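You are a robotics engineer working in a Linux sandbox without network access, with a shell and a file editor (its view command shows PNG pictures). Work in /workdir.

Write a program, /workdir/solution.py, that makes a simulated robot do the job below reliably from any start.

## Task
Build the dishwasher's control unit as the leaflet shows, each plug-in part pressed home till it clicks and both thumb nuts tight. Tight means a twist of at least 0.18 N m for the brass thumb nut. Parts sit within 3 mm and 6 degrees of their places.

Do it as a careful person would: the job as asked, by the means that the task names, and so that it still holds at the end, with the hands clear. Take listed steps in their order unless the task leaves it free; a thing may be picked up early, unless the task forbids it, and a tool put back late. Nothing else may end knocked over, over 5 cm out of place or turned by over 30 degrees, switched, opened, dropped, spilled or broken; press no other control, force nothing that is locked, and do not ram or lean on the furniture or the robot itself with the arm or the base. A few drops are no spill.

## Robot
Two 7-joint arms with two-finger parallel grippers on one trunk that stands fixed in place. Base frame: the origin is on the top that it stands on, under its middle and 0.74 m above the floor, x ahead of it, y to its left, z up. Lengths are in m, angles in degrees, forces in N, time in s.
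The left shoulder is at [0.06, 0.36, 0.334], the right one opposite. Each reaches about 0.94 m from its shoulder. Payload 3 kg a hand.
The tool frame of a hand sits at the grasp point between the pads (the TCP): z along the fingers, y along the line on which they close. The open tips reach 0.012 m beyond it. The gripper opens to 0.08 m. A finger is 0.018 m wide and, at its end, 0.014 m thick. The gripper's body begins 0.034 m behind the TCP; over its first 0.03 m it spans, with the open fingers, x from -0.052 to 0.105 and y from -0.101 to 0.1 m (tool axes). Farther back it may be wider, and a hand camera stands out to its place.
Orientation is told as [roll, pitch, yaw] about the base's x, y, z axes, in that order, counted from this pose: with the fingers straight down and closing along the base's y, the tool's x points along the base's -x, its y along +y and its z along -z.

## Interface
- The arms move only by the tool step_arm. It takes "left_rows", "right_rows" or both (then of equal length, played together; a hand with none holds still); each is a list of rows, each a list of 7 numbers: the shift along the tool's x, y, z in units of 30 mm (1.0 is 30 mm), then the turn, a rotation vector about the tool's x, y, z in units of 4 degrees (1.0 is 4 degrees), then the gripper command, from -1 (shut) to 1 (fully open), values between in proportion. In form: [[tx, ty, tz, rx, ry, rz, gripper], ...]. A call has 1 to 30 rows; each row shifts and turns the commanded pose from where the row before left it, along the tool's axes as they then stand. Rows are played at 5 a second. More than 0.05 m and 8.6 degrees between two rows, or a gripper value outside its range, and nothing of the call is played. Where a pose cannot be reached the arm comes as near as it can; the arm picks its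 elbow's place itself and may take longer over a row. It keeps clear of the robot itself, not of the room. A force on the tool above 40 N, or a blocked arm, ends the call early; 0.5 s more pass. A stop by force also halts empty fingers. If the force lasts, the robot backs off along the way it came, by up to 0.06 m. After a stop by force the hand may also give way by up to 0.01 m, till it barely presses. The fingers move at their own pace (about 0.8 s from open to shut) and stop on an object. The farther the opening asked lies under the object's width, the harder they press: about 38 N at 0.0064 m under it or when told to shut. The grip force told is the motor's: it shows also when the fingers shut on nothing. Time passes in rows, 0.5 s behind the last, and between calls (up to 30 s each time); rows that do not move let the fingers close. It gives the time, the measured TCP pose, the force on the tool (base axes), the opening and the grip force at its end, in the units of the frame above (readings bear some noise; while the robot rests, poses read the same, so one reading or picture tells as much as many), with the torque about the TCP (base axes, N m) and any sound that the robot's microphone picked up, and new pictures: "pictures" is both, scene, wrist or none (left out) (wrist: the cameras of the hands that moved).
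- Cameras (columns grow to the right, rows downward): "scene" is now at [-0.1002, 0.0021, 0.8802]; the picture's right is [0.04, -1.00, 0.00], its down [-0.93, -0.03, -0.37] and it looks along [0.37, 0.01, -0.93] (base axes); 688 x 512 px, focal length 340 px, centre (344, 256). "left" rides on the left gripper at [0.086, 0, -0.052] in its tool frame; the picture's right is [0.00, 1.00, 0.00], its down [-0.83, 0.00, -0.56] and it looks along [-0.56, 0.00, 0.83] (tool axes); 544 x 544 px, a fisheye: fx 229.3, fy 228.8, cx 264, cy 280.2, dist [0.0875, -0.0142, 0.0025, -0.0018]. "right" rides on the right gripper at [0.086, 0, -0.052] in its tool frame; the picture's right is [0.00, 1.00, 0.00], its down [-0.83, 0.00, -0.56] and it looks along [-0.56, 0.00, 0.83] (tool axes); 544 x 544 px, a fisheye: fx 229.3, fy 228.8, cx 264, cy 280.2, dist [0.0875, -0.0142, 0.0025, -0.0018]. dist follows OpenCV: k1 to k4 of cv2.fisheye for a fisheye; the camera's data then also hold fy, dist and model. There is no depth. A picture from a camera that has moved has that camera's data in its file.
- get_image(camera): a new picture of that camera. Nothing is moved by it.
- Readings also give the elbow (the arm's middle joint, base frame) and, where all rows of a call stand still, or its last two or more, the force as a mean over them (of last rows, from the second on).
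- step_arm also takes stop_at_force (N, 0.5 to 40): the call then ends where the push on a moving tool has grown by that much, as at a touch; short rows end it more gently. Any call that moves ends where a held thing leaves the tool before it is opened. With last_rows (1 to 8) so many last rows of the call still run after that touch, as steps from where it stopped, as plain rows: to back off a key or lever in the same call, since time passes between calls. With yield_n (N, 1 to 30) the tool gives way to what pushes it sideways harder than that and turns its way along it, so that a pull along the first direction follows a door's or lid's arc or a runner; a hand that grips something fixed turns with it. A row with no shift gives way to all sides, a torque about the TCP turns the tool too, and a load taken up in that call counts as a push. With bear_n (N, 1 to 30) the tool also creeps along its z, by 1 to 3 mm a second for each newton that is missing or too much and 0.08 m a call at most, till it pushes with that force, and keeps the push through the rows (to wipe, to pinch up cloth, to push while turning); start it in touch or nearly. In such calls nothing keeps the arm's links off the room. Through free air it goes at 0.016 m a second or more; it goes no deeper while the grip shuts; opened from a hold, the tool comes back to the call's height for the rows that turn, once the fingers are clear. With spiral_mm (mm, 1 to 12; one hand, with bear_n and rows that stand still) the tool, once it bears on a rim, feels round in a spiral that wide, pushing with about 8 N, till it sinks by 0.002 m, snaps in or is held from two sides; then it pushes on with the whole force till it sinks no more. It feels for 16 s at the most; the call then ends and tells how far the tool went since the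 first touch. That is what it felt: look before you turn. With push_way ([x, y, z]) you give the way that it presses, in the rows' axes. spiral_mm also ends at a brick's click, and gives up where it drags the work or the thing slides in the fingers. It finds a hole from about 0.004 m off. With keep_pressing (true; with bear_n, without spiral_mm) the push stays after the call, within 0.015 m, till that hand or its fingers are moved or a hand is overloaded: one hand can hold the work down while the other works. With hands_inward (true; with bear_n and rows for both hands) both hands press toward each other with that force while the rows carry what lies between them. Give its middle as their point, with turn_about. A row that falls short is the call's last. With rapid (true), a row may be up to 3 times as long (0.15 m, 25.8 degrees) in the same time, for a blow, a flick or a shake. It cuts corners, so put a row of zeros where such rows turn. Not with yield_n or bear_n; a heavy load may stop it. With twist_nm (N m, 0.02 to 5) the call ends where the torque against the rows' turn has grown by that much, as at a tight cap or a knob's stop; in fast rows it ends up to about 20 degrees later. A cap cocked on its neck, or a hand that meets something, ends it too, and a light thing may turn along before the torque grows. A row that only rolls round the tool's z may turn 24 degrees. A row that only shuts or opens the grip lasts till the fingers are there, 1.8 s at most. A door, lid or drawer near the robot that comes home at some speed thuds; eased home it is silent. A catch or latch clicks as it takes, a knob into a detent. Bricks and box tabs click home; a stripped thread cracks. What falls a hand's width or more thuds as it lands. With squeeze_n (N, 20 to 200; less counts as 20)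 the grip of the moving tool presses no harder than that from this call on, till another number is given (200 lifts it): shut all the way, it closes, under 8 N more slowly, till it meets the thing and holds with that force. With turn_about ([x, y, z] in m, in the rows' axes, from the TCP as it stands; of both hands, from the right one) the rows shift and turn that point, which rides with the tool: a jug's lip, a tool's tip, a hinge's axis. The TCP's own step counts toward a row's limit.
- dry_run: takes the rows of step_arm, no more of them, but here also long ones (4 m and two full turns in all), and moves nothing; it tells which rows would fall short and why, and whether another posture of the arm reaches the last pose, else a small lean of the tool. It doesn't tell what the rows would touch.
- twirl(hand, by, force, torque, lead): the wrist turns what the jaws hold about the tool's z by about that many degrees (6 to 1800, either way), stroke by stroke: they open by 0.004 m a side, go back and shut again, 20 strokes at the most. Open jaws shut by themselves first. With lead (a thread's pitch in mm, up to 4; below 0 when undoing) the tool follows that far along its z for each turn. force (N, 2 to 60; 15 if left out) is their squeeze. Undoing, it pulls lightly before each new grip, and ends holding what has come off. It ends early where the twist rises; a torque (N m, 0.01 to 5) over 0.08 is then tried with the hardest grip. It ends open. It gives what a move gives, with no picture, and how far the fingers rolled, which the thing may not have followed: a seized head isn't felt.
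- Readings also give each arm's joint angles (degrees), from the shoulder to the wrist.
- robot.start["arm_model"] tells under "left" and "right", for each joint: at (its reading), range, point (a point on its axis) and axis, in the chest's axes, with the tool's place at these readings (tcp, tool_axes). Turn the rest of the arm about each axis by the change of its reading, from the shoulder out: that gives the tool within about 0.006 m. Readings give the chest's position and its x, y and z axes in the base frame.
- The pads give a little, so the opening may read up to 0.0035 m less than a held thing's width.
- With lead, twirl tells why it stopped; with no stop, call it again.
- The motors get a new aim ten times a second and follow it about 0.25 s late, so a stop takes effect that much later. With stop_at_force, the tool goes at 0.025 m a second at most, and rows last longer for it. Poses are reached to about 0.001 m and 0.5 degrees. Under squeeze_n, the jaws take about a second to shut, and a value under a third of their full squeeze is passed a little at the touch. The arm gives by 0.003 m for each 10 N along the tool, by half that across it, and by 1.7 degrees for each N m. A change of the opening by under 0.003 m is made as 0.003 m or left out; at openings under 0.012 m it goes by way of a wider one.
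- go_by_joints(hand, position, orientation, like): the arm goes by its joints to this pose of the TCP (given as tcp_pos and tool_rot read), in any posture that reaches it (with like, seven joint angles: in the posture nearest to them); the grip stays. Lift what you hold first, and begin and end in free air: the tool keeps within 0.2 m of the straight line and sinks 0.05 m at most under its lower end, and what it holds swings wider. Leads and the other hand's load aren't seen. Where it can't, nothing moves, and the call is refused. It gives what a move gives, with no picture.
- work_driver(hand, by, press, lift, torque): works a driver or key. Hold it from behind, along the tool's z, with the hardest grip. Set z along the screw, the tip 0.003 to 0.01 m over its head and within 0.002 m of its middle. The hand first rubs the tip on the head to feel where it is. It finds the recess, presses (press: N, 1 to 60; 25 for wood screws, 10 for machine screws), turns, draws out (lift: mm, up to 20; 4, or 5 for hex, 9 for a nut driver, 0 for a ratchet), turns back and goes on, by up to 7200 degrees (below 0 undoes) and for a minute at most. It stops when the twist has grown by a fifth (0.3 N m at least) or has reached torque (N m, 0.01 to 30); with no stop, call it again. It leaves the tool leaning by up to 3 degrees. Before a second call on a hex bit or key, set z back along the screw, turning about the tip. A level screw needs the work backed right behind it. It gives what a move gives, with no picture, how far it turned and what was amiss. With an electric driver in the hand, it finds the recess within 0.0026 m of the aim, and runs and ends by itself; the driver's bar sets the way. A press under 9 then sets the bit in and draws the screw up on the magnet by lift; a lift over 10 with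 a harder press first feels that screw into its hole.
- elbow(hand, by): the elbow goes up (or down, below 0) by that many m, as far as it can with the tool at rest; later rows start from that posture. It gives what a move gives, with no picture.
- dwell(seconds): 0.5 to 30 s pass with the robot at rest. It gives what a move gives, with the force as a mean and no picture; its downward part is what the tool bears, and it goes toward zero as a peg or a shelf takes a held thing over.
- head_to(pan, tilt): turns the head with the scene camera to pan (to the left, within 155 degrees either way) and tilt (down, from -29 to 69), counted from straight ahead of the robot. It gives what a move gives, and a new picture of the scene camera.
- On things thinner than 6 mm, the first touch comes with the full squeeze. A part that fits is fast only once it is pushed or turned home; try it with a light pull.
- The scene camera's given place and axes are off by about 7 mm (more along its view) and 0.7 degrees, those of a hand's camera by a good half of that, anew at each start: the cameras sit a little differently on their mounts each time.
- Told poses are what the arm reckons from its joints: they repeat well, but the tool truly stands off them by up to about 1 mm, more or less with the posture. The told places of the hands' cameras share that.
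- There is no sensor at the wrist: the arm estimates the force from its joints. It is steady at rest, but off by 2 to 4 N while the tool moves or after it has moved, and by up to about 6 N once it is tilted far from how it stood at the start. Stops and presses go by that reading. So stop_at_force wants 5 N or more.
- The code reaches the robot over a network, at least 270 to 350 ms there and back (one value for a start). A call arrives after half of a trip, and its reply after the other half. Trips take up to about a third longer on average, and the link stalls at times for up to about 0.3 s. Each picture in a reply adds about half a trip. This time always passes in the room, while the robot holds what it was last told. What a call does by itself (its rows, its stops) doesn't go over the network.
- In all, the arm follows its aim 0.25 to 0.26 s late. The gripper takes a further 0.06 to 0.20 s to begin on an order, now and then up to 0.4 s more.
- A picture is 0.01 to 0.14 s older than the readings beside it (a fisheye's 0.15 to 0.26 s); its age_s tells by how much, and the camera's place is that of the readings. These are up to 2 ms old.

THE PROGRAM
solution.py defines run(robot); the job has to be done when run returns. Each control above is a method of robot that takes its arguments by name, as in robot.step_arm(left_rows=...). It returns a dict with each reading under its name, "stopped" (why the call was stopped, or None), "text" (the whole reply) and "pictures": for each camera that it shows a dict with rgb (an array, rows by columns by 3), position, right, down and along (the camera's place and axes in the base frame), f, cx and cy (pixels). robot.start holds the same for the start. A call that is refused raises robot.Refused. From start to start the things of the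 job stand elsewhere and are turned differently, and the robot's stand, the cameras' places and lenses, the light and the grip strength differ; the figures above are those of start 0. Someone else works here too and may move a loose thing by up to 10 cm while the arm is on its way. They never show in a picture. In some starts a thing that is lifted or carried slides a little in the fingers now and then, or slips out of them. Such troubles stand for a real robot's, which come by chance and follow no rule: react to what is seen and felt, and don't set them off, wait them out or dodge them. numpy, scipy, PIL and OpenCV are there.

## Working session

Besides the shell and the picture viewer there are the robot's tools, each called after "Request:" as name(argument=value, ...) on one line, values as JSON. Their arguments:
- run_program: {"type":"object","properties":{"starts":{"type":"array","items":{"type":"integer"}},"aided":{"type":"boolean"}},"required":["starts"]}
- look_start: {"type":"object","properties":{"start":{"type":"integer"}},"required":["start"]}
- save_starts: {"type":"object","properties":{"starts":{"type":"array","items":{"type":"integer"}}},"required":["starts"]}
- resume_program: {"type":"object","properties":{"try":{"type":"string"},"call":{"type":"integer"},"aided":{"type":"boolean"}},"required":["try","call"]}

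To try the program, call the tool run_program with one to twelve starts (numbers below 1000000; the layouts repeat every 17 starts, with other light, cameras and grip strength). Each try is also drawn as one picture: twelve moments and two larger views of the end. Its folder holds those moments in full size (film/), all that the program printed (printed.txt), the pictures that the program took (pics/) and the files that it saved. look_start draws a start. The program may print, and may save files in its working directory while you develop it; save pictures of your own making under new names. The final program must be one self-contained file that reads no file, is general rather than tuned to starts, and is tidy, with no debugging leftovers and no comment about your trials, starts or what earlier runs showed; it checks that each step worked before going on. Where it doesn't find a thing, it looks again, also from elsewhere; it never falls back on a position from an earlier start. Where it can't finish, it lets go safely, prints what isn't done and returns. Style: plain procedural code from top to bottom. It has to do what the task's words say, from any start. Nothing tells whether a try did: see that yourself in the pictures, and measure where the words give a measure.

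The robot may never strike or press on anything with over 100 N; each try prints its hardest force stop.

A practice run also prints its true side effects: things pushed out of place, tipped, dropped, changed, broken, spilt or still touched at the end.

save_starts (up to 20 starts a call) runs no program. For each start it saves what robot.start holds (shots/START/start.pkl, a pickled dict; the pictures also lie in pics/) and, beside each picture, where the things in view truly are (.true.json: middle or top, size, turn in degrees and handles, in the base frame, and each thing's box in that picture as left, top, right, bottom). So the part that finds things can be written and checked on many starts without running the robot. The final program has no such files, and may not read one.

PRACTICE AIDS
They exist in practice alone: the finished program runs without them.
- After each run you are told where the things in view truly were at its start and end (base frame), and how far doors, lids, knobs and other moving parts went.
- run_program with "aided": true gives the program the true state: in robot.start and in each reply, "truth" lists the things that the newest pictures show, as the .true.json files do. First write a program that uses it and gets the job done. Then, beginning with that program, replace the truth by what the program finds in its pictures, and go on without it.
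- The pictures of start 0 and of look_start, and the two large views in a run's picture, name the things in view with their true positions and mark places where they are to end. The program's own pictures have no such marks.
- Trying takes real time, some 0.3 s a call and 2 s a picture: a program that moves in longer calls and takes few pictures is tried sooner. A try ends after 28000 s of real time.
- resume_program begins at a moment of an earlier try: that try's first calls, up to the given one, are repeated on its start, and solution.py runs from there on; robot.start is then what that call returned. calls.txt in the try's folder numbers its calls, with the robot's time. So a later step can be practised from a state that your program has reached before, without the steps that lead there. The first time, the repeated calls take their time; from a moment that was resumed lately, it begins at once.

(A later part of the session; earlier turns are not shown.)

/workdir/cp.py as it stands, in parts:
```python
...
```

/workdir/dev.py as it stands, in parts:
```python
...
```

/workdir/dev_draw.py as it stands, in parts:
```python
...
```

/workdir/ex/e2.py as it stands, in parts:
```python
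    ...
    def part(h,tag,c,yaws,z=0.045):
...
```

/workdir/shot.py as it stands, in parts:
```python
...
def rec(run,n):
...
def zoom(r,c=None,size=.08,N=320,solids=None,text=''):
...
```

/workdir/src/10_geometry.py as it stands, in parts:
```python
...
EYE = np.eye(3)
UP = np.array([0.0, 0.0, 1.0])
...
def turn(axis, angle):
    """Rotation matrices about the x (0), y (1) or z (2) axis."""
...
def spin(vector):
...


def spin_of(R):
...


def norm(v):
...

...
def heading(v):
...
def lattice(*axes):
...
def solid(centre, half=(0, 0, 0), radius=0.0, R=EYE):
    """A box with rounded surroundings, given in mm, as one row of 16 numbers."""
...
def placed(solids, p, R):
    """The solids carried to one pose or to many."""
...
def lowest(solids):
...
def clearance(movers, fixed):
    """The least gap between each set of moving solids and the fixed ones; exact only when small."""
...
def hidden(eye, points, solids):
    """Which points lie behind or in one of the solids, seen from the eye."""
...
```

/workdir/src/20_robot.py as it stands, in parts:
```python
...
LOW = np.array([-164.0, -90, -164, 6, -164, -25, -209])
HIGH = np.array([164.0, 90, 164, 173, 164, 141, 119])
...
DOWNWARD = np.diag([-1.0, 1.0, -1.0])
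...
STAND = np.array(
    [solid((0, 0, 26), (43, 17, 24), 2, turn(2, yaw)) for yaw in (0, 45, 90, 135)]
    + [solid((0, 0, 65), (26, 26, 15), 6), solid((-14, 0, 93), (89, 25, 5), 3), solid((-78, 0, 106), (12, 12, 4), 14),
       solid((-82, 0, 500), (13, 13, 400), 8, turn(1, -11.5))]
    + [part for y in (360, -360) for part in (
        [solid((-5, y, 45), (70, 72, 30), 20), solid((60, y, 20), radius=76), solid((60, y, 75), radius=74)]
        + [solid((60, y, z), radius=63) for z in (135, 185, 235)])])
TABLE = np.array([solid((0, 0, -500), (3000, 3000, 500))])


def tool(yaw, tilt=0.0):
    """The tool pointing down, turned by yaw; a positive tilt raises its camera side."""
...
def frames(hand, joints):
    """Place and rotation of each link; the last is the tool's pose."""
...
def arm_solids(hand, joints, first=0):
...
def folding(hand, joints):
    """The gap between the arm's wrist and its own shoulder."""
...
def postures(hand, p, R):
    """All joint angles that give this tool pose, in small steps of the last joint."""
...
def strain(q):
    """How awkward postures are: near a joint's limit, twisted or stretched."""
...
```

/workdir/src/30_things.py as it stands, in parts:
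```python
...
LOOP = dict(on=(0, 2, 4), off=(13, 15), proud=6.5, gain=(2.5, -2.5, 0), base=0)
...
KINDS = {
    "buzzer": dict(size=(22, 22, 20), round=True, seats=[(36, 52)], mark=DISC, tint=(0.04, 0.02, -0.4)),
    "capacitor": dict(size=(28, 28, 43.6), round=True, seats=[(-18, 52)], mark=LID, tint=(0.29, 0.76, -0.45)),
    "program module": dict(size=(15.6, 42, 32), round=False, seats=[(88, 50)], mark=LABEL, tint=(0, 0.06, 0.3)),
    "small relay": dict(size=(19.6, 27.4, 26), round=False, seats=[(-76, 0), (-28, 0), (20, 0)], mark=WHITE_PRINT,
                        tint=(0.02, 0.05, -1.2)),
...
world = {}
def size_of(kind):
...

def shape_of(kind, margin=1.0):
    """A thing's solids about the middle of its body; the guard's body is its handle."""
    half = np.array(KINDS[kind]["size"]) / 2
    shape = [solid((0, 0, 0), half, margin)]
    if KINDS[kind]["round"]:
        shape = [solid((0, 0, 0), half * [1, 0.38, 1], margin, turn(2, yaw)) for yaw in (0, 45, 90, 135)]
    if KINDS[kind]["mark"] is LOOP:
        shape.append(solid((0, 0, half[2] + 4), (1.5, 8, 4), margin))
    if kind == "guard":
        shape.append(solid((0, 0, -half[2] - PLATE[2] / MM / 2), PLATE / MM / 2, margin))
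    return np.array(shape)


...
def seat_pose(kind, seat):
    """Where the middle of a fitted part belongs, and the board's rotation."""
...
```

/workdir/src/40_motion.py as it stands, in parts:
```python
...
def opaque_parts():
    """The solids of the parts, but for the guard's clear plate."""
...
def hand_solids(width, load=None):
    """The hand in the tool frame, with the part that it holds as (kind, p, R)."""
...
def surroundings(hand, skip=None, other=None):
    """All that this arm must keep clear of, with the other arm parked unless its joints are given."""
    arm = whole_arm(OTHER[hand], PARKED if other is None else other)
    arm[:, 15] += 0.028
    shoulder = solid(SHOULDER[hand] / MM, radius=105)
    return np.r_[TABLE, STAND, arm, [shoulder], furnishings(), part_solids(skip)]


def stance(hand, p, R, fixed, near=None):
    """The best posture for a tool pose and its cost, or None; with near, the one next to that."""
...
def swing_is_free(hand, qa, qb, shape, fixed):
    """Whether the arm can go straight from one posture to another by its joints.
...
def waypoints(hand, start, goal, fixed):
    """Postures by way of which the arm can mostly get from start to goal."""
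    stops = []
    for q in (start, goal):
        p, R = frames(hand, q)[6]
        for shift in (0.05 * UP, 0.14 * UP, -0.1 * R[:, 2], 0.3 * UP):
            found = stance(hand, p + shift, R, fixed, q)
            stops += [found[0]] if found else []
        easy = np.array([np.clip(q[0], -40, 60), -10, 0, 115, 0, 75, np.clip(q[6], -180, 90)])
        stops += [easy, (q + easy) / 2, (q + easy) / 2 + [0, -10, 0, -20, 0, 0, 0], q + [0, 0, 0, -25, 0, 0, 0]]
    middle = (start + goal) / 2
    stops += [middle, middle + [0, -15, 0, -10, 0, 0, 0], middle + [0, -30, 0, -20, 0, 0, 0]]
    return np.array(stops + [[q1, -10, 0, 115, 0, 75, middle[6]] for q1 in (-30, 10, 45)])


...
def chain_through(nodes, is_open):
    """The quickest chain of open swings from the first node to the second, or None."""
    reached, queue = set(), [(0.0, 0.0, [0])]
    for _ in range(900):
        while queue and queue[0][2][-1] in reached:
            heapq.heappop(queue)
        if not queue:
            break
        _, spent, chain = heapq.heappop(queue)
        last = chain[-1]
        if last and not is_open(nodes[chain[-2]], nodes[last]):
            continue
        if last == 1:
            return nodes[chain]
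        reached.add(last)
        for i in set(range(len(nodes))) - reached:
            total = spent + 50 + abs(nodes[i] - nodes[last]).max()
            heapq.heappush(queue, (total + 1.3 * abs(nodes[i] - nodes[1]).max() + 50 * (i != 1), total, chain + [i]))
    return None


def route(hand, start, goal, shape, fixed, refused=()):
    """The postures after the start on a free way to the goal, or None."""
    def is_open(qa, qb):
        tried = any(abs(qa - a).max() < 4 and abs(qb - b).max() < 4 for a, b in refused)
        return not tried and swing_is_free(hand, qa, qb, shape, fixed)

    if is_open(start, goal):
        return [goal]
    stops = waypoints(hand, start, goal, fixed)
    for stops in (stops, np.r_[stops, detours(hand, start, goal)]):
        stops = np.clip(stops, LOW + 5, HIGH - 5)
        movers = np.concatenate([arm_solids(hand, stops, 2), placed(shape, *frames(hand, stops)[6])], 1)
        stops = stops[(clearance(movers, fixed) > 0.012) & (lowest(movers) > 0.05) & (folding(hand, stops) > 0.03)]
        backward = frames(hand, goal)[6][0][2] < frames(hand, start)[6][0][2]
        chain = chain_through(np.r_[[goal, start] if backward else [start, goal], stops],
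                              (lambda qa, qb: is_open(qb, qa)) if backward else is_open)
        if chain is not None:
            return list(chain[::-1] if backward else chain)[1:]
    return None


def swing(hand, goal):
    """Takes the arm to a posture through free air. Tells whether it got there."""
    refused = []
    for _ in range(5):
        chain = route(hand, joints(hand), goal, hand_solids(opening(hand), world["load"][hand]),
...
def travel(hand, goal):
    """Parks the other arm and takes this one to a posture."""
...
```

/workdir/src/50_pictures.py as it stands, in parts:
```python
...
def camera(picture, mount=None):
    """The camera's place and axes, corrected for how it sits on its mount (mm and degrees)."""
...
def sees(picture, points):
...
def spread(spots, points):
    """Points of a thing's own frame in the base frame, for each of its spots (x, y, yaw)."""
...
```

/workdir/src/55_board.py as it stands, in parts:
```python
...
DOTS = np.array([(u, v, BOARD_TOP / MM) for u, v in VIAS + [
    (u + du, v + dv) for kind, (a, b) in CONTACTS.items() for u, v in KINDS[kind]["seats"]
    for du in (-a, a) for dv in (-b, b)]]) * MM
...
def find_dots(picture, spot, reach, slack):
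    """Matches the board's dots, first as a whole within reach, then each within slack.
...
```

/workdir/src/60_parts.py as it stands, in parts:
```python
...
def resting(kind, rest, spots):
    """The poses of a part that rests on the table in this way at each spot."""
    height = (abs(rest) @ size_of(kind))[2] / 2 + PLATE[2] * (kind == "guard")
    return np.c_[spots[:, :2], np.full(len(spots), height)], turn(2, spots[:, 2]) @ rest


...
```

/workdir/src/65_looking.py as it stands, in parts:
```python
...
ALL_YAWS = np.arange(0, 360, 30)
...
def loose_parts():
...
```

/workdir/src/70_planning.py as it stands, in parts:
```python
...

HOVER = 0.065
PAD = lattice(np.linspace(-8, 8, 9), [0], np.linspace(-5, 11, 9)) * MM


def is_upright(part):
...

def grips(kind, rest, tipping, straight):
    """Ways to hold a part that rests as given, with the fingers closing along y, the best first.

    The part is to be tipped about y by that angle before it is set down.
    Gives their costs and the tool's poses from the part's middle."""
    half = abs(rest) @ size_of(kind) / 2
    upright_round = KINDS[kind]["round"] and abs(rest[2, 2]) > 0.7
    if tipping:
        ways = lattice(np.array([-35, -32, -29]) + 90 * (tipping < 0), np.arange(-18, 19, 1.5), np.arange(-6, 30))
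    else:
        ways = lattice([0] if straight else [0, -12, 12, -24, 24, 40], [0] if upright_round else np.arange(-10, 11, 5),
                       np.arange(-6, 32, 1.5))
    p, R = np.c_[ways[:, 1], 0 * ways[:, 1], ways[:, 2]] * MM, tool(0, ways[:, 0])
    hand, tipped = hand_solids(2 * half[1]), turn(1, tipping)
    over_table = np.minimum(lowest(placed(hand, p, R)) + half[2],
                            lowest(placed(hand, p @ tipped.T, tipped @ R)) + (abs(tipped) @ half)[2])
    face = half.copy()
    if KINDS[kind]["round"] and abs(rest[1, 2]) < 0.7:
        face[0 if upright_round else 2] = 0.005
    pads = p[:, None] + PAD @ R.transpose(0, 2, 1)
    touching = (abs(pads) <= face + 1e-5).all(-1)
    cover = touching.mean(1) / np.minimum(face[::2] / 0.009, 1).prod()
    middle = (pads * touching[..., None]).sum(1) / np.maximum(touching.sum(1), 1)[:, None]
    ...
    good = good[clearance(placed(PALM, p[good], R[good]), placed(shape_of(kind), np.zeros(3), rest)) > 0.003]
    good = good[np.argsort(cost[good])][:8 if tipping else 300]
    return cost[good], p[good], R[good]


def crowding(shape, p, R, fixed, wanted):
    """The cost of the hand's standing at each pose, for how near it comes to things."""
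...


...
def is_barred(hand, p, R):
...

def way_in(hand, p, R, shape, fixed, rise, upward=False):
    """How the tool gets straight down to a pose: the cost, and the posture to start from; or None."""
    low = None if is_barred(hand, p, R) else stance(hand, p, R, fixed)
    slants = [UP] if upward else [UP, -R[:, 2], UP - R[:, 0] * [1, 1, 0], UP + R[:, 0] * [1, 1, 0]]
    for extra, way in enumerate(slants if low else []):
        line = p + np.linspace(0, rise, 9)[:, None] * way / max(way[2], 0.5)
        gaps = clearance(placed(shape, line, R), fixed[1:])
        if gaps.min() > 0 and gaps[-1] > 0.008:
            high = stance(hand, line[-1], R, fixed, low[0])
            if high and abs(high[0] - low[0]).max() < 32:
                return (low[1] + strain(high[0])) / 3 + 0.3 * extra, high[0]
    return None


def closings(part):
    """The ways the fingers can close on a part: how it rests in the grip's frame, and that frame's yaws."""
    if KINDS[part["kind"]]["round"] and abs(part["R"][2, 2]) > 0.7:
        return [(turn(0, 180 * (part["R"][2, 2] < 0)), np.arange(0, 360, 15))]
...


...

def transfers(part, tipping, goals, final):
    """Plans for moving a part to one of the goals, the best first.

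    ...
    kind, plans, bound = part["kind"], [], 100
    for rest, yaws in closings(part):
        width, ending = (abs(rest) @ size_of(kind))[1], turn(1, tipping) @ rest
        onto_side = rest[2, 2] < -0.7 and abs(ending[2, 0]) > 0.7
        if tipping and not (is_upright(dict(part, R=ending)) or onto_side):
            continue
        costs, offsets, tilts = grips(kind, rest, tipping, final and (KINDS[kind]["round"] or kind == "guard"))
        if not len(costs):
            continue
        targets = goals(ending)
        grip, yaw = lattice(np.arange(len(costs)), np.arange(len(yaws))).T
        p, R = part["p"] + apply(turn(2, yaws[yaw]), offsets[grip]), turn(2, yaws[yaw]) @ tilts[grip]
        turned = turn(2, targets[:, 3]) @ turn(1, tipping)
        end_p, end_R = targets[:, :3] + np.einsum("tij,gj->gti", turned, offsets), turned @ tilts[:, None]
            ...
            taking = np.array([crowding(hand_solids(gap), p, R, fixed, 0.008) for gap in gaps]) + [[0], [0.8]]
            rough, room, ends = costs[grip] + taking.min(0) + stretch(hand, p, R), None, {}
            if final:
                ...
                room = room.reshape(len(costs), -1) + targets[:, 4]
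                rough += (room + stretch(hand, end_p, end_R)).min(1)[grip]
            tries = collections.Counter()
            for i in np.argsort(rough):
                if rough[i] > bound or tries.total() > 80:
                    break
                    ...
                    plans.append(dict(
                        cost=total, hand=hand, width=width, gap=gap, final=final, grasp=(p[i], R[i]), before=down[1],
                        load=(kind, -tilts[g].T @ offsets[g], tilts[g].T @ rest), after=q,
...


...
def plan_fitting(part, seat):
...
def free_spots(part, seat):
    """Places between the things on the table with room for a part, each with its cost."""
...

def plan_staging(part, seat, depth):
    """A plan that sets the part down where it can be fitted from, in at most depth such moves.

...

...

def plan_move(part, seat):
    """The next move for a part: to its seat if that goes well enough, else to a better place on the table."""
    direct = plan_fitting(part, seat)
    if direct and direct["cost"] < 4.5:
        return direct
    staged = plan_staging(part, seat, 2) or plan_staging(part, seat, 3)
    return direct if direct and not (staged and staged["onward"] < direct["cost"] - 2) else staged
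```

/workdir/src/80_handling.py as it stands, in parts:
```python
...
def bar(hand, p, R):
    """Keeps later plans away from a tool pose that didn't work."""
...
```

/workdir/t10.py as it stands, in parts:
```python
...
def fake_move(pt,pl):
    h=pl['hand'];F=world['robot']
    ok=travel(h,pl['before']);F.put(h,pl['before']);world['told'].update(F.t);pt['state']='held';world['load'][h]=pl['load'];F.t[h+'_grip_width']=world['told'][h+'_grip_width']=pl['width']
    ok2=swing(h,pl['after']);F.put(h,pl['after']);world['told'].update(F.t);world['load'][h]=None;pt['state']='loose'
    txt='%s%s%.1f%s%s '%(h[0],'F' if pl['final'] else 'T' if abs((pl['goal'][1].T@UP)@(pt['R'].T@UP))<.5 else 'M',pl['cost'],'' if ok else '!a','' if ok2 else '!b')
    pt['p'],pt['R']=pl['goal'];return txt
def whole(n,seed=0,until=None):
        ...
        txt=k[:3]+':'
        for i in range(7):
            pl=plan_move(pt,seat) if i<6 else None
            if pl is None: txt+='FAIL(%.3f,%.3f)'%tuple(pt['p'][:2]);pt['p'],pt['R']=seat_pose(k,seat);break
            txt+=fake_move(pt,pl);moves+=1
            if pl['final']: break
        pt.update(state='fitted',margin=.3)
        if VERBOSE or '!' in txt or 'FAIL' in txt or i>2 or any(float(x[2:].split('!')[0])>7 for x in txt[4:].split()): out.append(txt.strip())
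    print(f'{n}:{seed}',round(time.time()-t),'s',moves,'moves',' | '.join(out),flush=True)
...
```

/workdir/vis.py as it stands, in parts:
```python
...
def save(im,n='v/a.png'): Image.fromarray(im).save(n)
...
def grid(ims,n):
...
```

View /workdir/v/a.png

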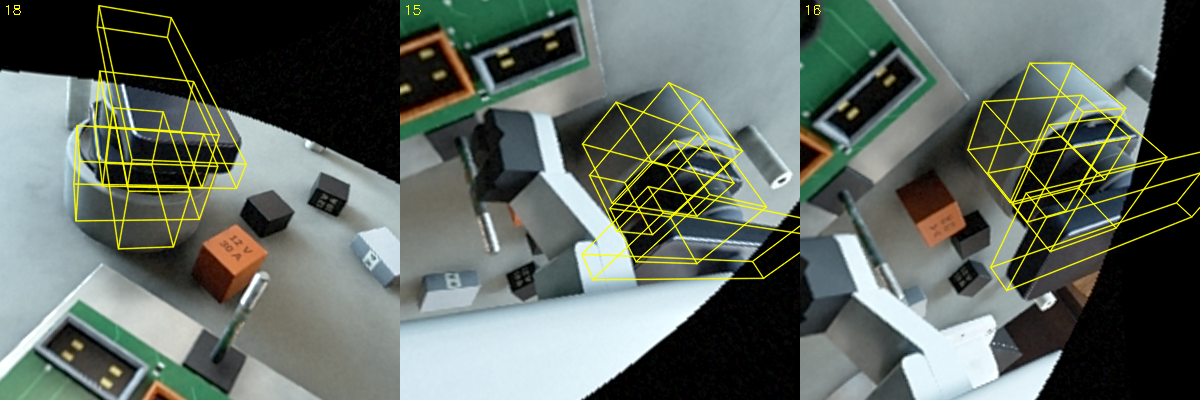

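```bash
cd /workdir && cat > ed.py <<'E'
def sub(f,a,b):
    f=[x for x in __import__('glob').glob('/workdir/src/'+f+'*')][0];s=open(f).read();assert s.count(a)==1,(f,s.count(a),a);open(f,'w').write(s.replace(a,b))
def func(f,name,new):
    "replace a whole top-level function"
    import re;f=[x for x in __import__('glob').glob('/workdir/src/'+f+'*')][0];s=open(f).read()
    m=re.search(r'^def %s\(.*?(?=^\S|\Z)'%name,s,re.S|re.M);assert m,name
    open(f,'w').write(s[:m.start()]+(new.strip('\n')+'\n\n\n' if new.strip() else '')+s[m.end():])
E
python3 - <<'E'
from ed import *
sub('70','''        ways = lattice([0] if straight else [0, -12, 12, -24, 24, 40], [0] if upright_round else np.arange(-10, 11, 5),
                       np.arange(-6, 32, 1.5))''','''        ways = lattice([0] if straight else TILTS, [0] if upright_round else np.arange(-10, 11, 5), np.arange(-6, 32, 1.5))''')
sub('70','''HOVER = 0.065
''','''HOVER = 0.065
TILTS = [0, -12, 12, -24, 24, -33, 40, 55]
''')
sub('70','''    good = good[np.argsort(cost[good])][:8 if tipping else 300]
    return cost[good], p[good], R[good]''','''    good = good[np.argsort(cost[good])]
    ranks = np.tril(ways[good, 0] == ways[good, :1]).sum(1)
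    good = good[:8] if tipping else good[ranks <= count]
    return cost[good], p[good], R[good]''')
sub('70','def grips(kind, rest, tipping, straight):','def grips(kind, rest, tipping, straight, count):')
sub('70','''    """Ways to hold a part that rests as given, with the fingers closing along y, the best first.
''','''    """Ways to hold a part that rests as given, with the fingers closing along y: the best count for each tilt.
''')
func('70','closings','''
def closings(part, rough):
    """The ways the fingers can close on a part: how it rests in the grip's frame, and that frame's yaws.

    Only a rough grip may be askew or on a jumper's loop."""
    if KINDS[part["kind"]]["round"] and abs(part["R"][2, 2]) > 0.97:
        return [(turn(0, 180 * (part["R"][2, 2] < 0)), np.arange(0, 360, 15))]
    level = 2 if KINDS[part["kind"]]["round"] else abs(part["R"][2]).argmin()
    yaws = heading(part["R"][:, level]) + np.arange(0, 360, 15 if rough and part["kind"] != "guard" else 90)
    ways = [(turn(2, -yaw) @ part["R"], np.array([yaw])) for yaw in yaws]
    return [way for way in ways if rough or KINDS[part["kind"]]["mark"] is not LOOP or abs(way[0][1, 2]) < 0.7]
''')
sub('70','def transfers(part, tipping, goals, final):','def transfers(part, tipping, goals, final, rough=False):')
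sub('70','''    for rest, yaws in closings(part):
        width, ending = (abs(rest) @ size_of(kind))[1], turn(1, tipping) @ rest
''','''    for rest, yaws in closings(part, rough):
        width, ending = extent(kind, rest)[1], turn(1, tipping) @ rest
        width += 0.016 * abs(rest[1, 2]) * (KINDS[kind]["mark"] is LOOP)
''')
sub('70','''        costs, offsets, tilts = grips(kind, rest, tipping, final and (KINDS[kind]["round"] or kind == "guard"))
        if not len(costs):
            continue
''','''        straight = final and (KINDS[kind]["round"] or kind == "guard")
        costs, offsets, tilts = grips(kind, rest, tipping, straight, 10 if rough else 45)
        if not len(costs):
            continue
        costs = costs + askew(kind, rest) / 12
''')
sub('70','''def crowding(''','''def askew(kind, rest):
    """By how many degrees the part's faces stand off the pads."""
    along = abs(rest[1])
    return np.degrees(np.arccos(min(1, max(along[2], norm(along[:2]) if KINDS[kind]["round"] else along.max()))))


def crowding(''')
sub('70','''    half = abs(rest) @ size_of(kind) / 2
    upright_round''','''    half = extent(kind, rest) / 2
    upright_round''')
sub('30','''def shape_of(''','''def extent(kind, R):
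    """How far the body of a part that is turned in this way extends along each axis."""
    size = size_of(kind)
    return size[0] * norm(R[:, :2]) + size[2] * abs(R[:, 2]) if KINDS[kind]["round"] else abs(R) @ size


def shape_of(''')
sub('60','''height = (abs(rest) @ size_of(kind))[2] / 2''','''height = extent(kind, rest)[2] / 2''')
s=open('src/70_planning.py').read()
s=s.replace('rough, room, ends =','guess, room, ends =').replace('rough += (room','guess += (room').replace('np.argsort(rough)','np.argsort(guess)').replace('if rough[i] > bound','if guess[i] > bound').replace('final=final, grasp','final=final, rough=rough, grasp')
open('src/70_planning.py','w').write(s)
func('70','plan_staging','''
def table_goals(part, seat):
    """The function that gives the goals on the table for a part, as transfers takes it."""
    spots, costs = free_spots(part, seat)
    i, yaw = lattice(np.arange(len(spots)), ALL_YAWS).T

    def goals(rest):
        return np.c_[resting(part["kind"], rest, spots[i])[0], yaw, costs[i]]

    return goals


def plan_staging(part, seat, depth):
    """A plan that sets the part down where it can be fitted from, in at most depth such moves.

    Its entry "onward" is the cost of the moves that follow."""
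    goals, found = table_goals(part, seat), []
    for tippings in ([0],) if is_upright(part) else ([90, -90], [0])[:depth]:
        plans = sorted((plan for tipping in tippings for plan in transfers(part, tipping, goals, False)),
                       key=lambda plan: plan["cost"])
        tried = []
        for plan in plans:
            p, R = plan["goal"]
            if len(tried) == 5 or any(norm(p - q) < 0.04 and norm(spin_of(R.T @ S)) < 40 for q, S in tried):
                continue
            tried.append((p, R))
            was, part["p"], part["R"] = (part["p"], part["R"]), p, R
            onward = plan_fitting(part, seat) if is_upright(part) else depth > 1 and plan_staging(part, seat, depth - 1)
            part["p"], part["R"] = was
            if onward:
                found.append(dict(plan, onward=onward["cost"] + onward.get("onward", -2) + 2))
                if onward["cost"] < 3.5 or len(found) == 3:
                    break
        if found and min(plan["cost"] + plan["onward"] for plan in found) < 12:
            break
    return min(found, key=lambda plan: plan["cost"] + plan["onward"], default=None)


def plan_shifting(part, seat):
    """A plan that takes the part, gripped in any way, to another place with room round it."""
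    def goals(rest):
        rows = everywhere(rest)
        return rows[norm(rows[:, :2] - part["p"][:2]) > 0.05]

    everywhere = table_goals(part, seat)
    return next(iter(transfers(part, 0, goals, False, True)), None)
''')
func('70','plan_move','''
def plan_move(part, seat):
    """The next move for a part: to its seat if that goes well enough, else to a better place on the table."""
    direct = plan_fitting(part, seat)
    if direct and direct["cost"] < 4.5:
        return direct
    staged = plan_staging(part, seat, 2)
    if direct and not (staged and staged["onward"] < direct["cost"] - 2):
        return direct
    return staged or plan_shifting(part, seat)
''')
sub('70','''        targets = goals(ending)
''','''        targets = goals(ending)
        if not len(targets):
            continue
''')
E
python3 - <<'E'
s=open('/workdir/t10.py').read()
s=s.replace("""    ok=travel(h,pl['before']);F.put""","""    onward = route(h, pl["before"], pl["after"], hand_solids(pl["width"], pl["load"]), surroundings(h, pt))
    ok=onward is not None and travel(h,pl['before'])
    if not ok: bar(h,*pl['grasp']);return h[0]+('!b ' if onward is None else '!a ')
    F.put""").replace("'F' if pl['final'] else","'F' if pl['final'] else 'R' if pl['rough'] else").replace("    pt['p'],pt['R']=pl['goal'];return txt","    pt['p'],pt['R']=pl['goal'];pt['done']=pl['final'];return txt")
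s=s.replace("if pl['final']: break","if pt.get('done'): break").replace("for i in range(7):","world['barred']=[]\n        for i in range(13):").replace("if i<6","if i<12").replace("any(float(x[2:].split('!')[0])>7 for x in txt[4:].split())","'R' in txt or any(float(x[2:].split('!')[0])>7 for x in txt[4:].split())")
open('/workdir/t10.py','w').write(s)
E
(timeout 550 python3 t10.py 2 4 6 9 > /tmp/a.txt 2>&1 & timeout 550 python3 t10.py 16 1 3 > /tmp/b.txt 2>&1; wait); cat /tmp/a.txt /tmp/b.txt
```

```text
2:0 290 s 43 moves sma:rM1.3 lT8.4 lF4.6 | spa:rR0.6 rR0.4 rR0.4 rR0.4 rR0.4 rR0.4 rR0.4 rR0.4 rR0.4 rR0.4 rR0.4 rR0.4 FAIL(0.290,0.225)
4:0 76 s 31 moves whi:lR2.3 lT3.2 lF2.7
6:0 90 s 32 moves yel:rT9.2 rF0.8
9:0 78 s 29 moves 
16:0 336 s 56 moves sma:r!b r!b rM9.0 rT1.9 rF3.8 | hea:rR8.7 lF2.9 | spa:r!b r!b l!b l!b r!b l!b l!b r!b l!b l!b r!b r!b FAIL(-0.091,-0.037) | spa:r!b r!b r!b r!b r!b r!b l!b l!b l!b l!b l!b r!b FAIL(-0.083,0.198)
```

```bash
cd /workdir && cat > t11b.py <<'E'
__name__='x';exec(open('t10.py').read())
pt,seat=whole(2,until='spacer');p,_=seat_pose('spacer',seat);print(pt['p'],p)
c,o,t=grips('spacer',EYE,0,True,45);print(c.round(2),o[:,2]*1e3)
h='right';fixed=surroundings(h,pt)
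for yaw in range(0,360,15):
    out=''
    for z in (.045,.055,.065):
        P=np.r_[p[:2],z];R=tool(yaw+world['board'][2]);sh=hand_solids(.0216);line=P+np.linspace(0,.094,9)[:,None]*UP
        S=placed(sh,line,R);g=clearance(S,fixed[1:]);low=stance(h,P,R,fixed);high=low and stance(h,line[-1],R,fixed,low[0])
        out+=' | %.0f,%.0f o%d %s %s'%(g.min()*1e3,g[-1]*1e3,1+np.argmin([clearance(S[g.argmin()],f[None]) for f in fixed[1:]]),low and round(low[1],1),high and round(abs(high[0]-low[0]).max()))
    print(yaw,out)
E
python3 t11b.py
```

```text
[0.4   0.22  0.026] [0.106 0.067 0.038]
[0.01 0.02 0.02 0.02 0.03 0.03 0.04 0.04 0.05 0.05 0.06 0.06 0.06 0.07 0.07 0.08 0.08 0.09 0.53 0.53 0.97 1.41 1.85] [22.5 21.  19.5 18.  16.5 15.  13.5 12.  10.5  9.   7.5  6.   4.5  3.   1.5  0.  -1.5 24.  27.  25.5 28.5 30.  31.5]
0  | -7,30 o59 None None | 3,32 o59 None None | 5,32 o6 3.5 None
15  | -7,7 o59 1.4 None | 3,8 o6 1.3 53 | 4,10 o8 1.2 None
30  | -11,6 o6 0.7 None | -9,7 o8 0.7 49 | -8,9 o8 0.7 48
45  | -11,13 o6 0.7 None | -4,15 o8 0.7 48 | -2,17 o8 0.8 46
60  | -11,30 o6 0.7 None | -1,33 o6 0.7 49 | 7,35 o59 0.7 48
75  | -11,30 o6 0.7 None | -1,39 o6 0.7 48 | 7,49 o59 0.8 46
90  | -7,25 o59 0.7 None | 3,25 o59 0.7 49 | 7,25 o59 0.7 48
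105  | -8,9 o5 0.7 None | -4,11 o6 0.7 48 | -4,13 o6 0.8 46
120  | -16,10 o6 0.7 None | -14,12 o6 0.7 49 | -4,14 o6 0.7 48
135  | -16,12 o6 0.7 None | -14,14 o6 0.7 48 | -4,16 o6 0.8 46
150  | -16,29 o6 0.7 None | -14,31 o6 0.7 49 | -4,33 o6 0.7 48
165  | -16,30 o6 0.7 None | -14,39 o6 0.7 48 | -4,49 o6 0.8 46
180  | -7,30 o59 0.7 None | 3,39 o59 0.7 49 | 5,49 o6 0.7 48
195  | -7,30 o59 0.7 None | 3,39 o59 0.7 48 | 7,49 o59 0.8 46
210  | -7,30 o59 0.7 None | -2,39 o6 0.7 49 | 7,49 o59 0.7 48
225  | -7,30 o59 0.7 None | -2,39 o6 0.7 48 | 7,49 o59 0.8 46
240  | -7,30 o59 1.1 None | -2,39 o6 1.0 52 | 7,49 o59 0.9 50
255  | -7,30 o59 1.3 None | -2,39 o6 1.2 53 | 7,49 o59 1.1 None
270  | -7,25 o59 1.0 None | 3,25 o59 0.9 49 | 7,25 o59 0.8 48
285  | -8,9 o5 0.7 None | -4,11 o6 0.7 48 | -4,13 o6 0.8 46
300  | -16,10 o6 0.7 47 | -14,12 o6 0.7 49 | -4,14 o6 0.7 48
315  | -16,12 o6 1.2 33 | -14,14 o6 1.3 32 | -4,16 o6 1.4 30
330  | -16,29 o6 2.8 18 | -14,31 o6 3.0 17 | -4,33 o6 3.2 19
345  | -16,30 o6 None None | -14,39 o6 None None | -4,49 o6 None None
```

```bash
cd /workdir && python3 - <<'E'
from ed import *
func('70','way_in','''
def way_in(hand, p, R, shape, fixed, rise, upward=False):
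    """How the tool gets straight down to a pose: the cost, and the posture to start from; or None."""
    best_low = None if is_barred(hand, p, R) else stance(hand, p, R, fixed)
    slants = [UP] if upward else [UP, -R[:, 2], UP - R[:, 0] * [1, 1, 0], UP + R[:, 0] * [1, 1, 0]]
    for extra, way in enumerate(slants if best_low else []):
        line = p + np.linspace(0, rise, 9)[:, None] * way / max(way[2], 0.5)
        gaps = clearance(placed(shape, line, R), fixed[1:])
        if gaps.min() > 0 and gaps[-1] > 0.008:
            low, high = best_low, stance(hand, line[-1], R, fixed, best_low[0])
            if high is None:
                high = stance(hand, line[-1], R, fixed)
                low = high and stance(hand, p, R, fixed, high[0])
            if low:
                return (low[1] + high[1]) / 3 + 0.3 * extra, high[0]
    return None
''')
func('40','stance','''
def stance(hand, p, R, fixed, near=None, within=28):
    """The best posture for a tool pose and its cost, or None; with near, the one next to that."""
    q = postures(hand, p, R)
    if near is None:
        q = q[np.argsort(strain(q))[:24]]
    else:
        q = q[abs(q - near).max(1) < within]
        q = q[np.argsort(norm(q - near))[:3]]
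    if not len(q):
        return None
    gap = np.minimum(clearance(arm_solids(hand, q, 2), fixed), folding(hand, q) - 0.018)
    cost = strain(q) + np.maximum(0.03 - gap, 0) * 80 + 1000 * (gap < 0.004)
    return (q[cost.argmin()], cost.min()) if cost.min() < 1000 else None
''')
sub('40','found = stance(hand, p + shift, R, fixed, q)','found = stance(hand, p + shift, R, fixed, q, 90)')
E
cat > t11b.py <<'E'
__name__='x';exec(open('t10.py').read())
pt,seat=whole(2,until='spacer');pl=plan_move(pt,seat);print(pl and (pl['final'],pl['cost'],pl['after'].round()))
pt,seat=whole(16,until='spacer')
for pt in loose_parts()[:2]:
  world['barred']=[]
  for i in range(2):
    pl=plan_move(pt,seat);h=pl['hand'];print(pt['kind'],pt['p'],h,pl['final'],round(pl['cost'],1),pl['before'].round(),pl['after'].round(),pl['goal'][0],spin_of(pl['grasp'][1]@DOWNWARD).round())
    sh=hand_solids(pl["width"], pl["load"]);fx=surroundings(h,pt);E0=np.array([0,-10,0,115,0,75,0.])
    for a in ('before','after'):
        q=pl[a];t=time.time();r=route(h,q,E0,sh,fx);print('  ',a,r is not None and len(r),'%.1fs'%(time.time()-t),frames(h,q)[6][0],'arm gap',clearance(arm_solids(h,q,2),fx).round(3),'hand',clearance(placed(sh,*frames(h,q)[6]),fx).round(3))
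    bar(h,*pl['grasp'])
E
python3 t11b.py
```

```text
(False, np.float64(0.6150342873004291), array([ 55.,  34.,  11., 105.,  -9.,  42., -80.]))
spacer [-0.083  0.198  0.026] right False 3.0 [ 61.  37.  44. 112. -25.  54.  44.] [ 18.  -3.  -3. 159.  -6.  35. -10.] [ 0.39  -0.275  0.026] [-8. 10. 75.]
   before False 0.2s [-0.083  0.198  0.113] arm gap 0.011 hand 0.034
   after 1 0.0s [ 0.39  -0.275  0.113] arm gap 0.064 hand 0.059
spacer [-0.083  0.198  0.026] right False 3.0 [ 59.  40.  49. 110. -31.  58.  34.] [ 18.  -3.  -3. 159.  -6.  35. -10.] [ 0.39  -0.275  0.026] [-9.  9. 90.]
   before False 0.3s [-0.083  0.198  0.113] arm gap 0.01 hand 0.035
   after 1 0.0s [ 0.39  -0.275  0.113] arm gap 0.064 hand 0.059
spacer [-0.091 -0.037  0.026] right False 4.8 [108.   1.  28. 160. -68.  45. -28.] [ 24.   1. -14. 158.   8.  61.   4.] [ 0.29  -0.3    0.026] [  47.   19. -128.]
   before False 1.2s [-0.13  -0.076  0.104] arm gap 0.052 hand 0.034
   after 1 0.0s [ 0.29  -0.3    0.104] arm gap 0.064 hand 0.041
spacer [-0.091 -0.037  0.026] right False 4.9 [121.   6.  16. 153. -55.  51. -26.] [ 18.   1.  -8. 158.   8.  60.   4.] [ 0.29  -0.3    0.026] [  52.   14. -142.]
   before False 0.9s [-0.138 -0.065  0.103] arm gap 0.064 hand 0.031
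   after 1 0.0s [ 0.29  -0.3    0.103] arm gap 0.064 hand 0.039
```

```bash
cd /workdir && python3 - <<'E'
from ed import *
func('40','detours','''
def detours(start, goal, is_roomy, is_open):
    """The postures of a winding way from start to goal, found by growing random trees from both; maybe none."""
    random, trees = np.random.default_rng(1), ([[start]], [[goal]])
    for i in range(1500):
        tree, other = trees[i % 2], trees[1 - i % 2]
        target = (other, tree, tree)[i % 3][-1][-1] + random.normal(size=7) * random.choice([10, 25, 50])
        chain = min(tree, key=lambda chain: norm(chain[-1] - target))
        step = np.clip(target, LOW + 5, HIGH - 5) - chain[-1]
        q = chain[-1] + step * min(1, random.choice([8, 16, 30]) / (abs(step).max() + 1e-6))
        if is_roomy(q) and is_open(chain[-1], q):
            tree.append(chain + [q])
            nearest = min(other, key=lambda chain: norm(chain[-1] - q))
            if is_open(q, nearest[-1]):
                return np.array(tree[-1][1:] + nearest[1:])
    return np.zeros((0, 7))
''')
func('40','route','''
def route(hand, start, goal, shape, fixed, refused=()):
    """The postures after the start on a free way to the goal, or None."""
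    def is_open(qa, qb):
        tried = any(abs(np.r_[qa - a, qb - b]).max() < 4 or abs(np.r_[qa - b, qb - a]).max() < 4 for a, b in refused)
        return not tried and swing_is_free(hand, qa, qb, shape, fixed)

    def room(q):
        movers = np.concatenate([arm_solids(hand, q, 2), placed(shape, *frames(hand, q)[6])], -2)
        return np.minimum(np.minimum(clearance(movers, fixed), lowest(movers) - 0.04), folding(hand, q) - 0.018)

    if is_open(start, goal):
        return [goal]
    ends = np.array([start, goal])
    stops = np.clip(waypoints(hand, start, goal, fixed), LOW + 5, HIGH - 5)
    stops = stops[room(stops) > 0.012]
    if frames(hand, goal)[6][0][2] < frames(hand, start)[6][0][2]:
        ends = ends[::-1]
    chain = chain_through(np.r_[ends, stops], is_open)
    if chain is None:
        least = np.clip(room(ends).min() - 0.001, 0.004, 0.012)
        winding = detours(start, goal, lambda q: room(q) > least, is_open)
        chain = chain_through(np.r_[ends, winding, stops], is_open) if len(winding) else None
    return None if chain is None else list(chain if chain[0] is start or (chain[0] == start).all() else chain[::-1])[1:]
''')
sub('40','chain if chain[0] is start or (chain[0] == start).all() else','chain if (chain[0] == start).all() else')
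sub('40','for _ in range(900):','for _ in range(3000):')
E
python3 t11b.py
```

```text
(False, np.float64(0.6150342873004291), array([ 55.,  34.,  11., 105.,  -9.,  42., -80.]))
spacer [-0.083  0.198  0.026] right False 3.0 [ 61.  37.  44. 112. -25.  54.  44.] [ 18.  -3.  -3. 159.  -6.  35. -10.] [ 0.39  -0.275  0.026] [-8. 10. 75.]
   before False 2.6s [-0.083  0.198  0.113] arm gap 0.011 hand 0.034
   after 1 0.0s [ 0.39  -0.275  0.113] arm gap 0.064 hand 0.059
spacer [-0.083  0.198  0.026] right False 3.0 [ 59.  40.  49. 110. -31.  58.  34.] [ 18.  -3.  -3. 159.  -6.  35. -10.] [ 0.39  -0.275  0.026] [-9.  9. 90.]
   before 6 3.4s [-0.083  0.198  0.113] arm gap 0.01 hand 0.035
   after 1 0.0s [ 0.39  -0.275  0.113] arm gap 0.064 hand 0.059
spacer [-0.091 -0.037  0.026] right False 4.8 [108.   1.  28. 160. -68.  45. -28.] [ 24.   1. -14. 158.   8.  61.   4.] [ 0.29  -0.3    0.026] [  47.   19. -128.]
   before 5 1.1s [-0.13  -0.076  0.104] arm gap 0.052 hand 0.034
   after 1 0.0s [ 0.29  -0.3    0.104] arm gap 0.064 hand 0.041
spacer [-0.091 -0.037  0.026] right False 4.9 [121.   6.  16. 153. -55.  51. -26.] [ 18.   1.  -8. 158.   8.  60.   4.] [ 0.29  -0.3    0.026] [  52.   14. -142.]
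   before 3 1.4s [-0.138 -0.065  0.103] arm gap 0.064 hand 0.031
   after 1 0.0s [ 0.29  -0.3    0.103] arm gap 0.064 hand 0.039
```

```bash
cd /workdir && python3 - <<'E'
from ed import *
sub('20','''TABLE = np.array([solid((0, 0, -500), (3000, 3000, 500))])''','''TABLE = np.array([solid((0, 0, -500), (3000, 3000, 500))])
FENCE = np.array([solid((x, 0, 0), (500, 3000, 3000)) for x in (-900, 1400)]
                 + [solid((0, y, 0), (3000, 500, 3000)) for y in (-1500, 1500)])''')
sub('40','np.r_[TABLE, STAND, arm,','np.r_[TABLE, FENCE, STAND, arm,')
E
cat > t11b.py <<'E'
__name__='x';exec(open('t10.py').read())
pt,seat=whole(16,until='spacer')
for pt in loose_parts()[:2]:
  world['barred']=[]
  for i in range(3):
    pl=plan_move(pt,seat);h=pl['hand'];print(pt['kind'],pt['p'],h,pl['final'],round(pl['cost'],1))
    sh=hand_solids(pl["width"], pl["load"]);fx=surroundings(h,pt);r=route(h,pl['before'],pl['after'],sh,fx)
    for q in [pl['before']]+(r or []): f=frames(h,q);print('    ',q.round().astype(int),'elbow',f[2][0].round(2),'wrist',f[4][0].round(2),'tcp',f[6][0].round(2))
    bar(h,*pl['grasp'])
    if r: break
E
python3 t11b.py
```

```text
spacer [-0.083  0.198  0.026] right False 3.0
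     [ 61  37  44 112 -25  54  44] elbow [ 0.12 -0.12  0.55] wrist [-0.03  0.16  0.33] tcp [-0.08  0.2   0.11]
spacer [-0.083  0.198  0.026] right False 3.0
     [ 59  40  49 110 -31  58  34] elbow [ 0.13 -0.12  0.54] wrist [-0.03  0.17  0.33] tcp [-0.08  0.2   0.11]
     [ 54  53  58 104 -41  61  37] elbow [ 0.17 -0.09  0.49] wrist [-0.04  0.2   0.31] tcp [-0.11  0.22  0.1 ]
     [ 61  65 125  53  -4 110 -42] elbow [ 0.13 -0.09  0.51] wrist [0.04 0.19 0.77] tcp [-0.16  0.09  0.76]
     [ 31  53 126  29 -11 131 -44] elbow [ 0.22 -0.19  0.56] wrist [0.39 0.03 0.84] tcp [0.18 0.07 0.79]
     [ 24  35  44  81 -33 127  -1] elbow [ 0.25 -0.22  0.56] wrist [0.42 0.14 0.53] tcp [0.41 0.02 0.33]
     [ 18  -3  -3 159  -6  35 -10] elbow [ 0.13 -0.34  0.65] wrist [ 0.35 -0.28  0.33] tcp [ 0.39 -0.28  0.11]
spacer [-0.091 -0.037  0.026] right False 4.8
     [108   1  28 160 -68  45 -28] elbow [-0.   -0.3   0.65] wrist [-0.15 -0.16  0.31] tcp [-0.13 -0.08  0.1 ]
     [100 -30  45 163 -33   8   3] elbow [ 0.02 -0.47  0.64] wrist [-0.16 -0.22  0.4 ] tcp [-0.28 -0.09  0.26]
     [ 94 -73  30 137 -35  45   9] elbow [ 0.04 -0.64  0.49] wrist [-0.14 -0.36  0.7 ] tcp [-0.16 -0.14  0.74]
     [ 75 -57  -1 152 -37  85   4] elbow [ 0.01 -0.57  0.58] wrist [ 0.11 -0.19  0.62] tcp [ 0.24 -0.14  0.45]
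     [ 24   1 -14 158   8  61   4] elbow [ 0.15 -0.34  0.65] wrist [ 0.36 -0.31  0.32] tcp [ 0.29 -0.3   0.1 ]
```

```bash
cd /workdir && python3 - <<'E'
from ed import *
func('40','detours','''
def detours(hand, start, goal, is_roomy, is_open):
    """The postures of a winding way from start to goal, found by growing random trees from both; maybe none."""
    random, trees = np.random.default_rng(1), ([[start]], [[goal]])
    places = [[frames(hand, q)[6][0]] for q in (start, goal)]
    ceiling = max(places[0][0][2], places[1][0][2]) + 0.25
    for i in range(1600):
        tree, other = trees[i % 2], trees[1 - i % 2]
        target = places[random.integers(2)][0] + random.normal(size=3) * [0.2, 0.2, 0.08] + 0.08 * UP
        chain = tree[norm(places[i % 2] - target).argmin()]
        p, R = frames(hand, chain[-1])[6]
        p = p + (target - p) * min(1, random.uniform(0.03, 0.12) / norm(target - p))
        near = chain[-1] + np.clip(other[0][0] - chain[-1], -10, 10) + random.normal(size=7) * 8
        q = postures(hand, p, spin(random.normal(size=3) * [8, 8, 20]) @ R if i % 3 else frames(hand, near)[6][1])
        if not len(q) or p[2] > ceiling:
            continue
        q = q[norm(q - near).argmin()]
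        if is_roomy(q) and is_open(chain[-1], q):
            tree.append(chain + [q])
            places[i % 2].append(p)
            nearest = min(other, key=lambda chain: norm(chain[-1] - q))
            if is_open(q, nearest[-1]):
                return np.array(tree[-1][1:] + nearest[1:])
    return np.zeros((0, 7))
''')
sub('40','detours(start, goal, lambda','detours(hand, start, goal, lambda')
E
time python3 t11b.py
```

```text
spacer [-0.083  0.198  0.026] right False 3.0
     [ 61  37  44 112 -25  54  44] elbow [ 0.12 -0.12  0.55] wrist [-0.03  0.16  0.33] tcp [-0.08  0.2   0.11]
     [ 39  65  72 124  30 -20  22] elbow [ 0.24 -0.11  0.44] wrist [-0.05  0.1   0.28] tcp [-0.1   0.28  0.16]
     [ 53  11  44 131  58  45  30] elbow [ 0.09 -0.23  0.63] wrist [0.02 0.08 0.4 ] tcp [-0.09  0.17  0.22]
     [ 47   9  41 131  29  57  60] elbow [ 0.1  -0.24  0.64] wrist [0.08 0.08 0.41] tcp [0.   0.13 0.21]
     [ 18  -3  -3 159  -6  35 -10] elbow [ 0.13 -0.34  0.65] wrist [ 0.35 -0.28  0.33] tcp [ 0.39 -0.28  0.11]
spacer [-0.091 -0.037  0.026] right False 4.8
     [108   1  28 160 -68  45 -28] elbow [-0.   -0.3   0.65] wrist [-0.15 -0.16  0.31] tcp [-0.13 -0.08  0.1 ]
     [101 -23  53 165  21  64  -6] elbow [ 0.01 -0.45  0.64] wrist [-0.18 -0.25  0.37] tcp [-0.14 -0.25  0.14]
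     [ 65 -74  36 169  51 109  98] elbow [-0.11 -0.6   0.48] wrist [-0.03 -0.21  0.51] tcp [-0.09 -0.2   0.29]
     [ 24   1 -14 158   8  61   4] elbow [ 0.15 -0.34  0.65] wrist [ 0.36 -0.31  0.32] tcp [ 0.29 -0.3   0.1 ]
real	0m12.525s
user	0m18.227s
sys	0m0.301s
```

```bash
cd /workdir && python3 - <<'E'
from ed import *
sub('40','''        least = np.clip(room(ends).min() - 0.001, 0.004, 0.012)
        winding = detours(hand, start, goal, lambda q: room(q) > least, is_open)
''','''        least, most = np.clip(room(ends).min() - 0.001, 0.004, 0.012), max(5, strain(ends).max() + 1)
        winding = detours(hand, start, goal, lambda q: strain(q) < most and room(q) > least, is_open)
''')
E
(timeout 1500 python3 t10.py 16 2 1 3 0 5 7 8 10 11 12 13 14 15 > /tmp/a.txt 2>&1 &) ; cat > t13.py <<'E'
exec(open('shot.py').read())
import re
ims=[]
for run in ('010_start26','010_start29','008_start0'):
    L=open(f'runs/{run}/log.txt').read().split('\n')
    for i,l in enumerate(L):
        if '# board' in l:
            j=i-1
            while ' pic ' not in L[j]: j-=1
            n=int(L[j].split()[2])
            try: r=rec(run,n)
            except Exception: continue
            sc,k,px=find_dots(r['p'],world['board'],.004,.002);dots=spread(world['board'][None],DOTS)[0]
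            shown=(sees(r['p'],dots)&~hidden(camera(r['p'])[0],dots,opaque_parts())).sum()
            if len(k)<20 or 'None' in l: print(run,n,r['load'][0],'shown',shown,'found',len(k),l[10:])
            if 'None' in l: ims.append(zoom(r,r['tcp'][0]-[0,0,.05],.3,420))
vis.save(vis.grid(ims,3))
E
python3 t13.py
```

```text
010_start26 101 heater relay shown 21 found 19  [-0.61  -0.078  0.133]
010_start26 181 spacer shown 19 found 17  [ 3.013 -2.746 -0.005]
010_start26 191 spacer shown 16 found 16  [-4.256 -0.801 -0.068]
010_start26 199 thumb nut shown 22 found 18  [ 1.977  0.149 -0.139]
010_start26 203 thumb nut shown 12 found 10  [-4.692  0.014  0.271]
010_start29 166 thumb nut shown 13 found 7  None
010_start29 177 thumb nut shown 12 found 8  None
010_start29 182 thumb nut shown 18 found 17  [-0.106  0.228  0.144]
008_start0 72 heater relay shown 23 found 19  [-0.174 -0.179  0.273]
008_start0 142 thumb nut shown 20 found 18  [ 1.52  -0.138 -0.076]
008_start0 146 thumb nut shown 19 found 19  [-3.617 -0.465  0.231]
```

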